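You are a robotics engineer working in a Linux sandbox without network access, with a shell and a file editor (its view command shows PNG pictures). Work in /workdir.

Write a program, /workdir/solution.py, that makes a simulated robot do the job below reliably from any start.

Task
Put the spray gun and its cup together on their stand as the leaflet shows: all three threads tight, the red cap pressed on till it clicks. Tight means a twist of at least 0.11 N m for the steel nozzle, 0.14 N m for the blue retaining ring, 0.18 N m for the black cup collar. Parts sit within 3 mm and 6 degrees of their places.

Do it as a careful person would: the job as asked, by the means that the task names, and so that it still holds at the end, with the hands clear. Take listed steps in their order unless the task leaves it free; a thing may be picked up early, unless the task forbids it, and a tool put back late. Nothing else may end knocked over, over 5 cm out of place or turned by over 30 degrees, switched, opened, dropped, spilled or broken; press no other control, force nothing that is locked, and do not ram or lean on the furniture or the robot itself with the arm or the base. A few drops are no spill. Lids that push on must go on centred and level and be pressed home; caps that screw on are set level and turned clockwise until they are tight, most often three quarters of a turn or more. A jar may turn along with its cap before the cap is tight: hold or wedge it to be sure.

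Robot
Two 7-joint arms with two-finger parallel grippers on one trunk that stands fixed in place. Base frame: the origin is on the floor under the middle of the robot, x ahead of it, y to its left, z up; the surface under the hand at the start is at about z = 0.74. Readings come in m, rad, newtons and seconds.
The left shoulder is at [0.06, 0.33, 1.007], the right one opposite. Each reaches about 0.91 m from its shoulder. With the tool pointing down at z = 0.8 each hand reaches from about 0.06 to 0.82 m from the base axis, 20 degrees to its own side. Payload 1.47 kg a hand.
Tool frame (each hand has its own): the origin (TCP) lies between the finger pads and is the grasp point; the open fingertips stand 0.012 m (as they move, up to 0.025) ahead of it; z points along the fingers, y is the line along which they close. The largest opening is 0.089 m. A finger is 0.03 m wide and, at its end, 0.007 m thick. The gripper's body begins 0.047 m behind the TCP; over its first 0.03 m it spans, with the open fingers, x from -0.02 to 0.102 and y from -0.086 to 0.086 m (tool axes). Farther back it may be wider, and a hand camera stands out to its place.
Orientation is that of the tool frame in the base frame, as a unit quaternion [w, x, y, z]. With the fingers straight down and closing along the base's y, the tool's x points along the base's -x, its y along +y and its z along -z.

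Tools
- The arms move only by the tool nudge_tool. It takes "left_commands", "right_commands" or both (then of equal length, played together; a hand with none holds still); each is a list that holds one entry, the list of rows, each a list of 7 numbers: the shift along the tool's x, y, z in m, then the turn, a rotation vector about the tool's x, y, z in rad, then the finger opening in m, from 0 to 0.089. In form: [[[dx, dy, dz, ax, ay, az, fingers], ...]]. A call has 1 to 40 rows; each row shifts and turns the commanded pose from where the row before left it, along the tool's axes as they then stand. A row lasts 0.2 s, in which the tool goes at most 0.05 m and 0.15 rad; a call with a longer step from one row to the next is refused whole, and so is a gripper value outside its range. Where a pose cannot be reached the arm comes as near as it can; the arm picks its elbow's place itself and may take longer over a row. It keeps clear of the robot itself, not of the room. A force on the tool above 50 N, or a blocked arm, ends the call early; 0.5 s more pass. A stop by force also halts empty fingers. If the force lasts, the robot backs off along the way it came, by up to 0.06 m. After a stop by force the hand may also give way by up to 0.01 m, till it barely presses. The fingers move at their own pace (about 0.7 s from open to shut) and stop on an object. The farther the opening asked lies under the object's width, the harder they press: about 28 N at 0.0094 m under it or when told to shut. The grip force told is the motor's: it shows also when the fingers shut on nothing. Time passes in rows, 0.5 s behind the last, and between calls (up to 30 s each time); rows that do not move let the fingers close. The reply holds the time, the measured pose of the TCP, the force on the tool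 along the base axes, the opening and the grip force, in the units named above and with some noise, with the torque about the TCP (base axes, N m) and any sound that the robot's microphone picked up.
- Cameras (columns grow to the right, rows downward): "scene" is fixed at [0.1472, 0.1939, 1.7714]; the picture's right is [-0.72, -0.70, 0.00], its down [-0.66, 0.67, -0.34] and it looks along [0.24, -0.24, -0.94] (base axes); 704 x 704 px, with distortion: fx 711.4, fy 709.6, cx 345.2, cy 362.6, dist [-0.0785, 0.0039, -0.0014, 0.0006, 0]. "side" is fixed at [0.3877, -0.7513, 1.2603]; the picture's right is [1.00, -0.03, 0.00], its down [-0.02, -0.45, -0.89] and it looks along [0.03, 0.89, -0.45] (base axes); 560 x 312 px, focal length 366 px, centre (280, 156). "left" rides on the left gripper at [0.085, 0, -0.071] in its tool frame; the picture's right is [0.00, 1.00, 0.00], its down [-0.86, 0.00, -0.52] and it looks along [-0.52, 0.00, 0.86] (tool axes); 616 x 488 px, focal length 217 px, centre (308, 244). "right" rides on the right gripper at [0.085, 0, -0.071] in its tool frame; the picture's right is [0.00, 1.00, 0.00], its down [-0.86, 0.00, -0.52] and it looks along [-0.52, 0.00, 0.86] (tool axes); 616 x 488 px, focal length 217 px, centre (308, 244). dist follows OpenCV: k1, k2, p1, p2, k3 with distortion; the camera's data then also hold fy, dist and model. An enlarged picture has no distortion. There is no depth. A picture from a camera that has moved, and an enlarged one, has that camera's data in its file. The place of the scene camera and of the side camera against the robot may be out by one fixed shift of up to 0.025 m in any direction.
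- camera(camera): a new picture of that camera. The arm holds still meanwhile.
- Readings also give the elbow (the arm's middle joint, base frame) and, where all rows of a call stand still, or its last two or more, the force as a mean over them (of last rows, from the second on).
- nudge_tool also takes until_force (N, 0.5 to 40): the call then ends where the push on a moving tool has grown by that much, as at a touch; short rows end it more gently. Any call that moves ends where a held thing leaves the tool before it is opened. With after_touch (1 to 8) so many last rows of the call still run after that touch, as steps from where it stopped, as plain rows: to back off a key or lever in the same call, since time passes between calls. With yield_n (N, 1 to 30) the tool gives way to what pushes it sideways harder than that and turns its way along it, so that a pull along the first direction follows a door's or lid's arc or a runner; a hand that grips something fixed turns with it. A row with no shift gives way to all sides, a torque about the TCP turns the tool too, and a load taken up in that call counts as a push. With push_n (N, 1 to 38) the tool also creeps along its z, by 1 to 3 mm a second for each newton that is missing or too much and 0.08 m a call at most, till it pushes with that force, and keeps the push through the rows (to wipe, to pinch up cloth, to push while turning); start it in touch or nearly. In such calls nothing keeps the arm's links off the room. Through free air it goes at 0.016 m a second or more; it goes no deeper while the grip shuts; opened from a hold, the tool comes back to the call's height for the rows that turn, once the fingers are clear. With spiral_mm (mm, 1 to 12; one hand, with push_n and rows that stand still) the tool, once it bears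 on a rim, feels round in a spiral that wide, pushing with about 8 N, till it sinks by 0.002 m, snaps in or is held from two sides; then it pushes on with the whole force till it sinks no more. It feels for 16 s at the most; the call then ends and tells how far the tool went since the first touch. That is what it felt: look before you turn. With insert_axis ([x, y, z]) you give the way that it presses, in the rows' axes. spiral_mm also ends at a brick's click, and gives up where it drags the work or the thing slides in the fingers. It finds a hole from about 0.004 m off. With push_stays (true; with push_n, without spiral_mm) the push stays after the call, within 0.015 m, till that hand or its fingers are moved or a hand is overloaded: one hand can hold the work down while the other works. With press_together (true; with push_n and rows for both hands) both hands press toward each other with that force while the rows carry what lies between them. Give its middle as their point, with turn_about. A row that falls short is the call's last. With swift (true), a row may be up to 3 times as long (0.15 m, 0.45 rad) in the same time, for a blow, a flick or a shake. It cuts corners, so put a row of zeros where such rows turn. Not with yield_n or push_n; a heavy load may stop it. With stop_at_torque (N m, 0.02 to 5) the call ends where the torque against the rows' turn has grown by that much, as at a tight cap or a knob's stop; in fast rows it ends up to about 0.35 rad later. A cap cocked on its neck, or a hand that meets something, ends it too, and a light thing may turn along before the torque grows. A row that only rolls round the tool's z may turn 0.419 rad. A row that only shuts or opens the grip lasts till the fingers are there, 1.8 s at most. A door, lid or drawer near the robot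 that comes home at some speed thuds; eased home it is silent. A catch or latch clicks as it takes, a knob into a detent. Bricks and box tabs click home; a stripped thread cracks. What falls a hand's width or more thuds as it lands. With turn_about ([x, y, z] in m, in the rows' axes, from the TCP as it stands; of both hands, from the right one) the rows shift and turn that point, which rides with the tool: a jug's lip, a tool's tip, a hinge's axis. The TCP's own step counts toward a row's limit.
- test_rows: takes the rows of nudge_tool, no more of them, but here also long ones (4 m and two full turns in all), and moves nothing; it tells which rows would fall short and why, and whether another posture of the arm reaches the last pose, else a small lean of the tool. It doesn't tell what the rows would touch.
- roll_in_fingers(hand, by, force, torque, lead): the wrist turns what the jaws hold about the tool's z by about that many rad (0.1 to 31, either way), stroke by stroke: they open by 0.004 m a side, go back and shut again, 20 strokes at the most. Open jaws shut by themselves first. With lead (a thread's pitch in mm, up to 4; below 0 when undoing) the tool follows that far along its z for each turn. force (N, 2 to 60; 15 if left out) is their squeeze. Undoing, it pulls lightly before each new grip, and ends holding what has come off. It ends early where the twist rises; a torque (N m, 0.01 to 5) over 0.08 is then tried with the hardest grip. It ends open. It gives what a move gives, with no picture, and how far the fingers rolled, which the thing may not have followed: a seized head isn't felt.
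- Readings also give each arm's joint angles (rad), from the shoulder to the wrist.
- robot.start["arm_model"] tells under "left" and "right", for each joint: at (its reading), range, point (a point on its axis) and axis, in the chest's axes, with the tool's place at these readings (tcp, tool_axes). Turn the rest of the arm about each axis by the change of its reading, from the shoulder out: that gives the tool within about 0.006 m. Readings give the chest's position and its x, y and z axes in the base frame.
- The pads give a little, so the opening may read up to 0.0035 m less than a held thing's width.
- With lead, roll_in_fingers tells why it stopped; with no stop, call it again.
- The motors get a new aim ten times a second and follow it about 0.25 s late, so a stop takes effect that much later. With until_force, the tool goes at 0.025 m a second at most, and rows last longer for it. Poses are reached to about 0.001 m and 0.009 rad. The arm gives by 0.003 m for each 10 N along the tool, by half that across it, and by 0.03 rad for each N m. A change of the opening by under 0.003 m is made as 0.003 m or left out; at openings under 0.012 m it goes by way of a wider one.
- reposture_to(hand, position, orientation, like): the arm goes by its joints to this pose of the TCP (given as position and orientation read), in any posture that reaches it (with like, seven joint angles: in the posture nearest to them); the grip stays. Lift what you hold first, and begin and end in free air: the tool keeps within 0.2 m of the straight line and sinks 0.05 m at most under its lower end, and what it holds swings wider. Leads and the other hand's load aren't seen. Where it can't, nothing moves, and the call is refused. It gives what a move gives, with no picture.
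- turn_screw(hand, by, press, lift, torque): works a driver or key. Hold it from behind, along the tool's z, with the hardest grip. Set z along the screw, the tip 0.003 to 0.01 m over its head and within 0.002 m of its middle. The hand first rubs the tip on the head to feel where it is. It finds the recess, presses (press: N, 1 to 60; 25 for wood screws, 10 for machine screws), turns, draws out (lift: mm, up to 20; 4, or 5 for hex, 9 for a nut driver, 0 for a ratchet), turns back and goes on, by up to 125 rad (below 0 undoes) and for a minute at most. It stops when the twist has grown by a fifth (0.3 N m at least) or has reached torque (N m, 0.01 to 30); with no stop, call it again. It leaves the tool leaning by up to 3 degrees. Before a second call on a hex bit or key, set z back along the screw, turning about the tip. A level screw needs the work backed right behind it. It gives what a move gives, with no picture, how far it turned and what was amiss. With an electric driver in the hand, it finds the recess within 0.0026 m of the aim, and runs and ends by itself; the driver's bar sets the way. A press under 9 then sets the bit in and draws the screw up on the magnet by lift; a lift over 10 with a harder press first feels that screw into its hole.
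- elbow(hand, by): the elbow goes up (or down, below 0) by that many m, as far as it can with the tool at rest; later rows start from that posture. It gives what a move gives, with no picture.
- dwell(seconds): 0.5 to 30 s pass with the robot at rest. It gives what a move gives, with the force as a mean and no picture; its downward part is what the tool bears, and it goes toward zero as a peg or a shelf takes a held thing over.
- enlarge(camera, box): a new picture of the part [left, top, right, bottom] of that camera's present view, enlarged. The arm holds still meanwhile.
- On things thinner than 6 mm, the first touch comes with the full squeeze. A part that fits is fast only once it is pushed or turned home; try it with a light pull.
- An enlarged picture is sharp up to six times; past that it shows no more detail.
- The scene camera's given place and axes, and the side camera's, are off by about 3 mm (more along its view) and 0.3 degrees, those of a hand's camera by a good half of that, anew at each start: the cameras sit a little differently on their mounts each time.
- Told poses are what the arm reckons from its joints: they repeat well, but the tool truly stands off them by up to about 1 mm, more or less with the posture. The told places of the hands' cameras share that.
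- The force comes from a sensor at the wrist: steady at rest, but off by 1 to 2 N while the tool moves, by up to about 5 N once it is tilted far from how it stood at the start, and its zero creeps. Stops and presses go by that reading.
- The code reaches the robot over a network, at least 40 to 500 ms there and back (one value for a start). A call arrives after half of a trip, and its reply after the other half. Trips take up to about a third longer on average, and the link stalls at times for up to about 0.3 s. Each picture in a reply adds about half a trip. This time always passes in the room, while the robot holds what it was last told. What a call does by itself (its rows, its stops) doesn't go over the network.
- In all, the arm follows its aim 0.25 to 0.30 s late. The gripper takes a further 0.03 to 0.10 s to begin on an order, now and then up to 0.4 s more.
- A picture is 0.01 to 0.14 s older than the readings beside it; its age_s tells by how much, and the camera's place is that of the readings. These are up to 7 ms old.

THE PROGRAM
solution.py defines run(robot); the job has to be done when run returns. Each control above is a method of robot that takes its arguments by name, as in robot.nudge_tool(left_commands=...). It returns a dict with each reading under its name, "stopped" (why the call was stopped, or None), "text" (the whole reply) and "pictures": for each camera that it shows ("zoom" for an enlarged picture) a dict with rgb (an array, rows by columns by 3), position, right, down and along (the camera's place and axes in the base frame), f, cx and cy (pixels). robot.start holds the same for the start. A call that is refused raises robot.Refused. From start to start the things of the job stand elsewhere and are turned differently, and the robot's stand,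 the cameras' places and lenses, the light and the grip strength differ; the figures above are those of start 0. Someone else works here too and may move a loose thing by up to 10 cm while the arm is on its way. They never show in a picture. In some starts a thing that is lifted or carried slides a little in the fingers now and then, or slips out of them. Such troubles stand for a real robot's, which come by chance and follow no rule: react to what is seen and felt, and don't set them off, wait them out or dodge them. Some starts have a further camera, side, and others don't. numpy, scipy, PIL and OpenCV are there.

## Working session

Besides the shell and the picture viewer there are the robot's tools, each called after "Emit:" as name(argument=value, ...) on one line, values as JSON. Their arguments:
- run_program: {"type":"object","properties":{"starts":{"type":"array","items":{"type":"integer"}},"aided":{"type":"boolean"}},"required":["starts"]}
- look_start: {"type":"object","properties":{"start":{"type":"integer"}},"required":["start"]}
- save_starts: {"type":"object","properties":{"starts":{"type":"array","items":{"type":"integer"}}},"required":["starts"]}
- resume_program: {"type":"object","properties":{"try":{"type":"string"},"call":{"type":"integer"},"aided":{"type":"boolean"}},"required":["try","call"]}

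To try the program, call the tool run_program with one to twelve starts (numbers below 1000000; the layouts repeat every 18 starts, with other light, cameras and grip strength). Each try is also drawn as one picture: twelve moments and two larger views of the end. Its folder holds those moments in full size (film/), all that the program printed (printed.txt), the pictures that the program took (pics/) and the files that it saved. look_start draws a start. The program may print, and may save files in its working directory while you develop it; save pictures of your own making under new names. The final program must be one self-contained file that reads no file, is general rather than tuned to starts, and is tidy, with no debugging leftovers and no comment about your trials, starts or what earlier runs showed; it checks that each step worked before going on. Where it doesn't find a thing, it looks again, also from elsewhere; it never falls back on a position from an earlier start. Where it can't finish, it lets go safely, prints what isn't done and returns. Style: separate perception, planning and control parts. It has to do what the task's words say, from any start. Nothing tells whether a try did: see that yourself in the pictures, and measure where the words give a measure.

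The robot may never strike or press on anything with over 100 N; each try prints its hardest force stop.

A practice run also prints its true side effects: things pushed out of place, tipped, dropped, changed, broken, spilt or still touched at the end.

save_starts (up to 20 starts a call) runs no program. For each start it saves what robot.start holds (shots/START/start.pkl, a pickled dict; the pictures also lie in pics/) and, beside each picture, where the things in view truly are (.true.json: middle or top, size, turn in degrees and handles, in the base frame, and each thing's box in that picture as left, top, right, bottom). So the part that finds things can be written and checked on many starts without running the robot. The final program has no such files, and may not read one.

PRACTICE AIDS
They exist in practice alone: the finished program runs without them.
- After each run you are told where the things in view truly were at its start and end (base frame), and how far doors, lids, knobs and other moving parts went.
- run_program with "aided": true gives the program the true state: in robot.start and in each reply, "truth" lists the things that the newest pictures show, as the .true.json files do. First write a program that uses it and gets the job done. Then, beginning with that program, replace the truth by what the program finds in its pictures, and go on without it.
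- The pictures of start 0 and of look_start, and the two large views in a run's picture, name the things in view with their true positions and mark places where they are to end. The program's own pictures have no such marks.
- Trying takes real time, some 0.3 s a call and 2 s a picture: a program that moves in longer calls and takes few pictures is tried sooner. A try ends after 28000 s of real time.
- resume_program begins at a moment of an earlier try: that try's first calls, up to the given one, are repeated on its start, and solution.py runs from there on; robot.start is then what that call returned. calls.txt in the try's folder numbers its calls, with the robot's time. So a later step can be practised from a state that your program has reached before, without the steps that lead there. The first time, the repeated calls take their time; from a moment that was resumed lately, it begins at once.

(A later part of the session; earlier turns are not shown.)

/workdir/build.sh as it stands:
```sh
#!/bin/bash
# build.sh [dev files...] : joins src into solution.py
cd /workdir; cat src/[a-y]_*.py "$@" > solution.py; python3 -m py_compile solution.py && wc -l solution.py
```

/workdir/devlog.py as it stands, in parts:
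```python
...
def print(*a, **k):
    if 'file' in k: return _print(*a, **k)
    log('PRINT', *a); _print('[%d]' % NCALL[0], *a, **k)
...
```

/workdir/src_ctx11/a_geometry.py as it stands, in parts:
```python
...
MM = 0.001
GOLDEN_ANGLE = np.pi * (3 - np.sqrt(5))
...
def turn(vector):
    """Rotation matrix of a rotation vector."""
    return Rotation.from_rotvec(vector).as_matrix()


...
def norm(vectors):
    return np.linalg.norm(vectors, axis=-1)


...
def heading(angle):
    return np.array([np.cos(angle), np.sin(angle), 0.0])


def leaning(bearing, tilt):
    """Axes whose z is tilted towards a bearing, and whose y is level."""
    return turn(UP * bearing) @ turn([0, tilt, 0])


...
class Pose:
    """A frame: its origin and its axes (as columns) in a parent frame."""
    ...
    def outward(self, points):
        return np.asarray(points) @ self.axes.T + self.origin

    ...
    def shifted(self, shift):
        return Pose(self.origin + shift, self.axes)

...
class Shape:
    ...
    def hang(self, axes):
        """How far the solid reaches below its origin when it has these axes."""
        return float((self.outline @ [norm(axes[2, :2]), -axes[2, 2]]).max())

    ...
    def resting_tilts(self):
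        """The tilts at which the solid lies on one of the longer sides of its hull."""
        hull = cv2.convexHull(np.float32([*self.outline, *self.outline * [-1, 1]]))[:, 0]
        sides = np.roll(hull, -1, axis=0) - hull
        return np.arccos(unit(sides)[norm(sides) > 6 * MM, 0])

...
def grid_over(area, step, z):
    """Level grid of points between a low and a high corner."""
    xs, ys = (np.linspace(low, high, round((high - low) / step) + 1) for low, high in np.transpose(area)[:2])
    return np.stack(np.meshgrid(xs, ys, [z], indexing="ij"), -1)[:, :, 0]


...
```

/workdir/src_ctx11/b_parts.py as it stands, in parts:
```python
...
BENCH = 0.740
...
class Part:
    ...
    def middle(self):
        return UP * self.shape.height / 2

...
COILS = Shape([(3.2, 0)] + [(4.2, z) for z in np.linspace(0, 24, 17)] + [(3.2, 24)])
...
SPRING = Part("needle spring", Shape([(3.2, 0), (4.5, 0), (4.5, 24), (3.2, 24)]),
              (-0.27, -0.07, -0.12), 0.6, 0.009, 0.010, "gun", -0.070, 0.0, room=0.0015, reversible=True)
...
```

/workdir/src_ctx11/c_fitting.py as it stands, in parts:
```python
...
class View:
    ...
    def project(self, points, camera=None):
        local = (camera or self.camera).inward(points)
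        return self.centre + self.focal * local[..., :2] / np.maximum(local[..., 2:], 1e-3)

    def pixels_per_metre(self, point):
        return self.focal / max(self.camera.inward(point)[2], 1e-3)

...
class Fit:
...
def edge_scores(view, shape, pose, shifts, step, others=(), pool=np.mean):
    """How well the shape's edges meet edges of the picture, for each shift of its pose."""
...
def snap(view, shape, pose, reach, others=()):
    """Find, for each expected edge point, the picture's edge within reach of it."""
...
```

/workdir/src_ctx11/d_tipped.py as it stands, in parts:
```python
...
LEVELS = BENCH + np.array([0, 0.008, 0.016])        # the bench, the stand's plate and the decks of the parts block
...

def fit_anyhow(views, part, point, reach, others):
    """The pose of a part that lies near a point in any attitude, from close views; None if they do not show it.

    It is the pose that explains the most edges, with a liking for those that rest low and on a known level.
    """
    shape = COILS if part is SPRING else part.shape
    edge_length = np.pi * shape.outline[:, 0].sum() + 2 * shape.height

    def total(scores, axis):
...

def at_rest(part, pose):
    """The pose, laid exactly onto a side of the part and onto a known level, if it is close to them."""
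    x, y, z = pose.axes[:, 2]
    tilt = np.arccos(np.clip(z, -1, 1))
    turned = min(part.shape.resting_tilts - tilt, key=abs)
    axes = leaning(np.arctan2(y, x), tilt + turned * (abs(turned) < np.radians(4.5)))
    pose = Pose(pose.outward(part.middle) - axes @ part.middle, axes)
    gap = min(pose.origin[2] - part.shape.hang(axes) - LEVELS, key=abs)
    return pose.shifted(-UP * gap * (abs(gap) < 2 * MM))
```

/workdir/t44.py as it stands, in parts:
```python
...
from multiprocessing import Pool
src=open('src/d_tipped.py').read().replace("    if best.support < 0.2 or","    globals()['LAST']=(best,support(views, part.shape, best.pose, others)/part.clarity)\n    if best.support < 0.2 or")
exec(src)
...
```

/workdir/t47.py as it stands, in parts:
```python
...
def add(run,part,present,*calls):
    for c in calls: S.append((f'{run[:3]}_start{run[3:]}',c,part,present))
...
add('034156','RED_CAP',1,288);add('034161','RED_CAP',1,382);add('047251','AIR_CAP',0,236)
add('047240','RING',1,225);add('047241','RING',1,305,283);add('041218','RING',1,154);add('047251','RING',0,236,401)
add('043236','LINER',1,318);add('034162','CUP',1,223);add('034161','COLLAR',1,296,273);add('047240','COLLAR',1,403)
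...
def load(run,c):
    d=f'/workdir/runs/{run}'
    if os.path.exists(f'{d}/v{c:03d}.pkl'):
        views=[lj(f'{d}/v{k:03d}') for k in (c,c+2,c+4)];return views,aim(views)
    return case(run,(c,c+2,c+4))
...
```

View /workdir/pics/g.png

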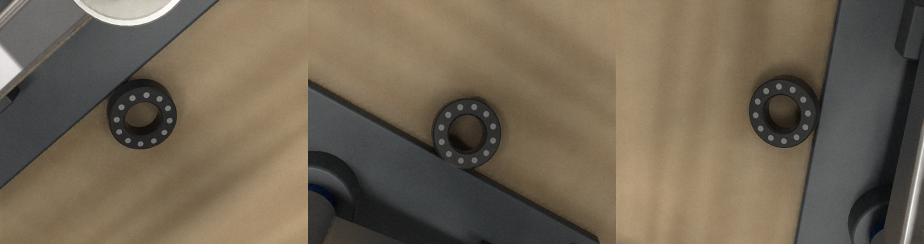

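```bash
cd /workdir && pkill -f t48.py; python3 - <<'EOF'
s=open('src/d_tipped.py').read()
a=s.index("def fit_anyhow");b=s.index("def at_rest")
new='''def likely_poses(views, part, shape, attitudes, point, reach, step, others):
    """The few poses near a point that explain the most edges, with a liking for those that rest low on a known level.

    Each attitude is tried on a grid of places; the best are then shifted and turned in ever finer steps.
    """
    edge_length = np.pi * shape.outline[:, 0].sum() + 2 * shape.height

    def total(scores, axis):
        return np.maximum(scores, -0.25).sum(axis)

    def best_shifted(middle, axes, shifts, step):
        pose, grain = Pose(middle - axes @ part.middle, axes), 0.6 * MM if part is SPRING else step
        matched = np.mean([edge_scores(view, shape, pose, shifts, grain, others, total) for view in views], axis=0)
        lowest = pose.origin[2] - shape.hang(axes)
        gaps = np.abs(lowest + shifts[:, 2:] - LEVELS).min(axis=1)
        scores = (matched * max(2 * grain, shape.radius / 8) / edge_length
                  - 0.1 * (middle[2] - lowest) / part.size - 10 * np.clip(gaps - step, 0, 4 * MM))
        return Fit(pose.shifted(shifts[np.argmax(scores)]), scores.max())

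    def polished(fit, step):
        cube = np.array(list(product((-step, 0, step), repeat=3)))
        turns = [turn(way / part.size) for way in cube[cube[:, 2] == 0]]
        for _ in range(3):
            fit = max((best_shifted(fit.pose.outward(part.middle), fit.pose.axes @ more, cube, step) for more in turns),
                      key=lambda fit: fit.support)
        return fit

    square = np.array([[-reach, -reach], [reach, reach]])
    shifts = np.concatenate([grid_over(square, step, rise).reshape(-1, 3) for rise in LEVELS - BENCH])
    fits = [best_shifted(np.append(point[:2], BENCH + shape.hang(axes) + axes[2] @ part.middle), axes, shifts, step)
            for axes in attitudes]
    for count in (20, 6, 3):
        fits.sort(key=lambda fit: -fit.support)
        unlike = [fit for index, fit in enumerate(fits)
                  if all(fit.pose.axes[:, 2] @ better.pose.axes[:, 2] < 0.97 for better in fits[:index])]
        step = max(step / 2, 0.5 * MM)
        fits = [polished(fit, step) for fit in unlike[:count]]
    return fits


def all_round_support(views, shape, pose, others):
    """Share of the expected edges that are seen, in the direction where it is least; the worst view is left out.

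    Straight lines in the background match edges of one direction only. Edges that fall together count once.
    """
    directions = np.array([heading(angle)[:2] for angle in np.arange(8) * np.pi / 8])

    def share(view):
        points, normals, _, trust = snap(view, shape, pose, 0.4 * MM, others)
        if len(points) < 12:
            return 0.0
        spots = view.project(pose.outward(points)) / (0.7 * MM * view.pixels_per_metre(pose.origin))
        weights = (normals @ directions.T) ** 2 / np.exp(-norm(spots[:, None] - spots) ** 2).sum(axis=1)[:, None]
        return (trust @ weights / weights.sum(axis=0)).min()

    return np.mean(sorted(share(view) for view in views)[1:])


def fit_anyhow(views, part, point, reach, others):
    """The pose of a part that lies near a point in any attitude, from close views; None if they do not show it.

    Glints can hide a part from the coarse search, so a finer one over the attitudes in which it can rest follows.
    """
    shape, coarse = COILS if part is SPRING else part.shape, min(part.size / 10, part.shape.radius / 2)
    tilts = np.arccos(np.linspace(1, 0, 300) if part.reversible else np.linspace(1, -1, 600))
    every_way = [leaning(index * GOLDEN_ANGLE, tilt) for index, tilt in enumerate(tilts)]
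    resting = [leaning(bearing, tilt) for tilt in np.unique(part.shape.resting_tilts.round(3))
               for bearing in np.linspace(0, 2 * np.pi, 1 + round(72 * np.sin(tilt)), endpoint=False)]
    for attitudes, step in ((every_way, coarse), (resting, coarse / 2)):
        fits = [fit for fit in likely_poses(views, part, shape, attitudes, point, reach, step, others)
                if fit.support > 0.18 and all_round_support(views, shape, fit.pose, others) > 0.45 * part.clarity]
        if fits:
            return at_rest(part, max(fits, key=lambda fit: fit.support).pose)
    return None


'''
open('src/d_tipped.py','w').write(s[:a]+new+s[b:])
s=open('t47.py').read().replace("add('041218','RING',1,154)","add('041218','BAFFLE',1,154)");open('t47.py','w').write(s)
EOF
cat > t51.py <<'EOF'
# acceptance on cached candidates: does any wrong candidate of the first family pass while the right one is missing?
from t47 import *
for run,c,name,pr in S:
    f=f'cands/{run}_{c}_{name}.pkl'
    if not os.path.exists(f): continue
    r=pickle.load(open(f,'rb'));part=globals()[name];v,p=load(run,c);shape=COILS if part is SPRING else part.shape
    o,a,s=max(r['any']+r['rest'],key=lambda x:x[2]);out=[]
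    for k in r:
        for o2,a2,s2 in r[k]:
            q=all_round_support(v,shape,Pose(o2,a2),())/part.clarity
            d=a2[:,2]@a[:,2];same=(abs(d) if part.reversible else d)>0.97
            if s2>0.18 and q>0.45 and not(pr and same): out.append(f'{k} WRONG-PASS {s2:.2f} {q:.2f} (best {s:.2f})')
            if pr and s2==s and not(s2>0.18 and q>0.45): out.append('TRUE REJECTED')
    if out: print(run,c,name,pr,out)
EOF
python3 t51.py; awk 'length>120' src/d_tipped.py
```

```text
033_start152 108 NEEDLE 1 ['any WRONG-PASS 0.33 0.49 (best 0.56)', 'any WRONG-PASS 0.29 0.46 (best 0.56)', 'rest WRONG-PASS 0.38 0.68 (best 0.56)']
033_start152 218 NEEDLE 1 ['any WRONG-PASS 0.34 0.54 (best 0.56)', 'rest WRONG-PASS 0.38 0.70 (best 0.56)']
034_start157 131 NEEDLE 1 ['any WRONG-PASS 0.42 0.68 (best 0.58)', 'rest WRONG-PASS 0.41 0.64 (best 0.58)']
047_start251 236 NEEDLE 0 ['rest WRONG-PASS 0.24 0.50 (best 0.24)']
047_start251 275 NEEDLE 0 ['rest WRONG-PASS 0.19 0.46 (best 0.19)']
034_start163 358 RED_CAP 1 ['any WRONG-PASS 0.43 0.68 (best 0.63)', 'rest WRONG-PASS 0.43 0.71 (best 0.63)']
033_start146 570 RED_CAP 0 ['rest WRONG-PASS 0.26 0.45 (best 0.31)']
034_start156 288 RED_CAP 1 ['any WRONG-PASS 0.31 0.68 (best 0.43)']
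034_start161 382 RED_CAP 1 ['any WRONG-PASS 0.33 0.63 (best 0.45)', 'rest WRONG-PASS 0.32 0.58 (best 0.45)']
047_start240 225 RING 1 ['any WRONG-PASS 0.42 0.80 (best 0.49)', 'rest WRONG-PASS 0.42 0.79 (best 0.49)']
047_start241 305 RING 1 ['any WRONG-PASS 0.35 0.55 (best 0.45)', 'rest WRONG-PASS 0.34 0.63 (best 0.45)']
047_start241 283 RING 1 ['any WRONG-PASS 0.44 0.48 (best 0.81)', 'rest WRONG-PASS 0.44 0.48 (best 0.81)']
043_start236 318 LINER 1 ['any WRONG-PASS 0.22 0.51 (best 0.45)']
034_start162 223 CUP 1 ['any WRONG-PASS 0.32 0.60 (best 0.35)', 'rest WRONG-PASS 0.32 0.70 (best 0.35)']
034_start161 296 COLLAR 1 ['any WRONG-PASS 0.30 0.54 (best 0.38)', 'rest WRONG-PASS 0.30 0.54 (best 0.38)']
034_start161 273 COLLAR 1 ['any WRONG-PASS 0.43 0.68 (best 0.64)', 'rest WRONG-PASS 0.43 0.68 (best 0.64)']
047_start240 403 COLLAR 1 ['rest WRONG-PASS 0.52 0.45 (best 0.66)']
047_start251 339 GASKET 0 ['any WRONG-PASS 0.40 0.49 (best 0.40)']
```

```bash
cd /workdir && cat > t52.py <<'EOF'
from t47 import *
from multiprocessing import Pool
def job(a):
    run,c,name,d=a;cv2.setNumThreads(1);v,p=load(run,c);part=globals()[name];t=time.time()
    r=fit_anyhow(v,part,p+d,0.02,[])
    print(run,c,name,None if r is None else ((r.outward(part.middle)*1000).round(1),round(np.degrees(np.arccos(r.axes[2,2])))),round(time.time()-t),flush=True)
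J=[('047_start251',216,'NOZZLE',[.0007,.0007,0]),('047_start251',383,'NOZZLE',[0,0,0]),('047_start251',216,'NOZZLE',[-.004,.0053,0]),('047_start251',236,'NOZZLE',[.0007,.0007,0]),
   ('041_start218',154,'BAFFLE',[0,0,0]),('034_start163',77,'SPRING',[0,0,0]),('047_start251',236,'GASKET',[0,0,0]),('034_start158',80,'NEEDLE',[0,0,0])]
with Pool(2) as P: P.map(job,J,1)
EOF
OMP_NUM_THREADS=1 OPENBLAS_NUM_THREADS=1 timeout 570 python3 t52.py; ./build.sh; diff final_v3.py solution.py | grep -c '^[<>]'; python3 -m pyflakes solution.py 2>&1 | head; awk 'length>120' solution.py | wc -l
```

```text
047_start251 216 NOZZLE (array([ 676.5, -143.7,  750.5]), 90) 104
047_start251 383 NOZZLE (array([ 676.6, -143.6,  750.5]), 90) 108
047_start251 236 NOZZLE None 91
047_start251 216 NOZZLE (array([ 676.6, -143.9,  750.5]), 90) 98
041_start218 154 BAFFLE (array([577.4, -40. , 747.4]), 14) 20
047_start251 236 GASKET None 19
034_start158 80 NEEDLE (array([480.9, 131.9, 754.7]), 69) 25
034_start163 77 SPRING (array([604.3, -55.4, 744.5]), 90) 70
2261 solution.py
55
python3.13: No module named pyflakes
0
```

```bash
cd /workdir && cp solution.py final_v4.py
```

```text
(no output)
```

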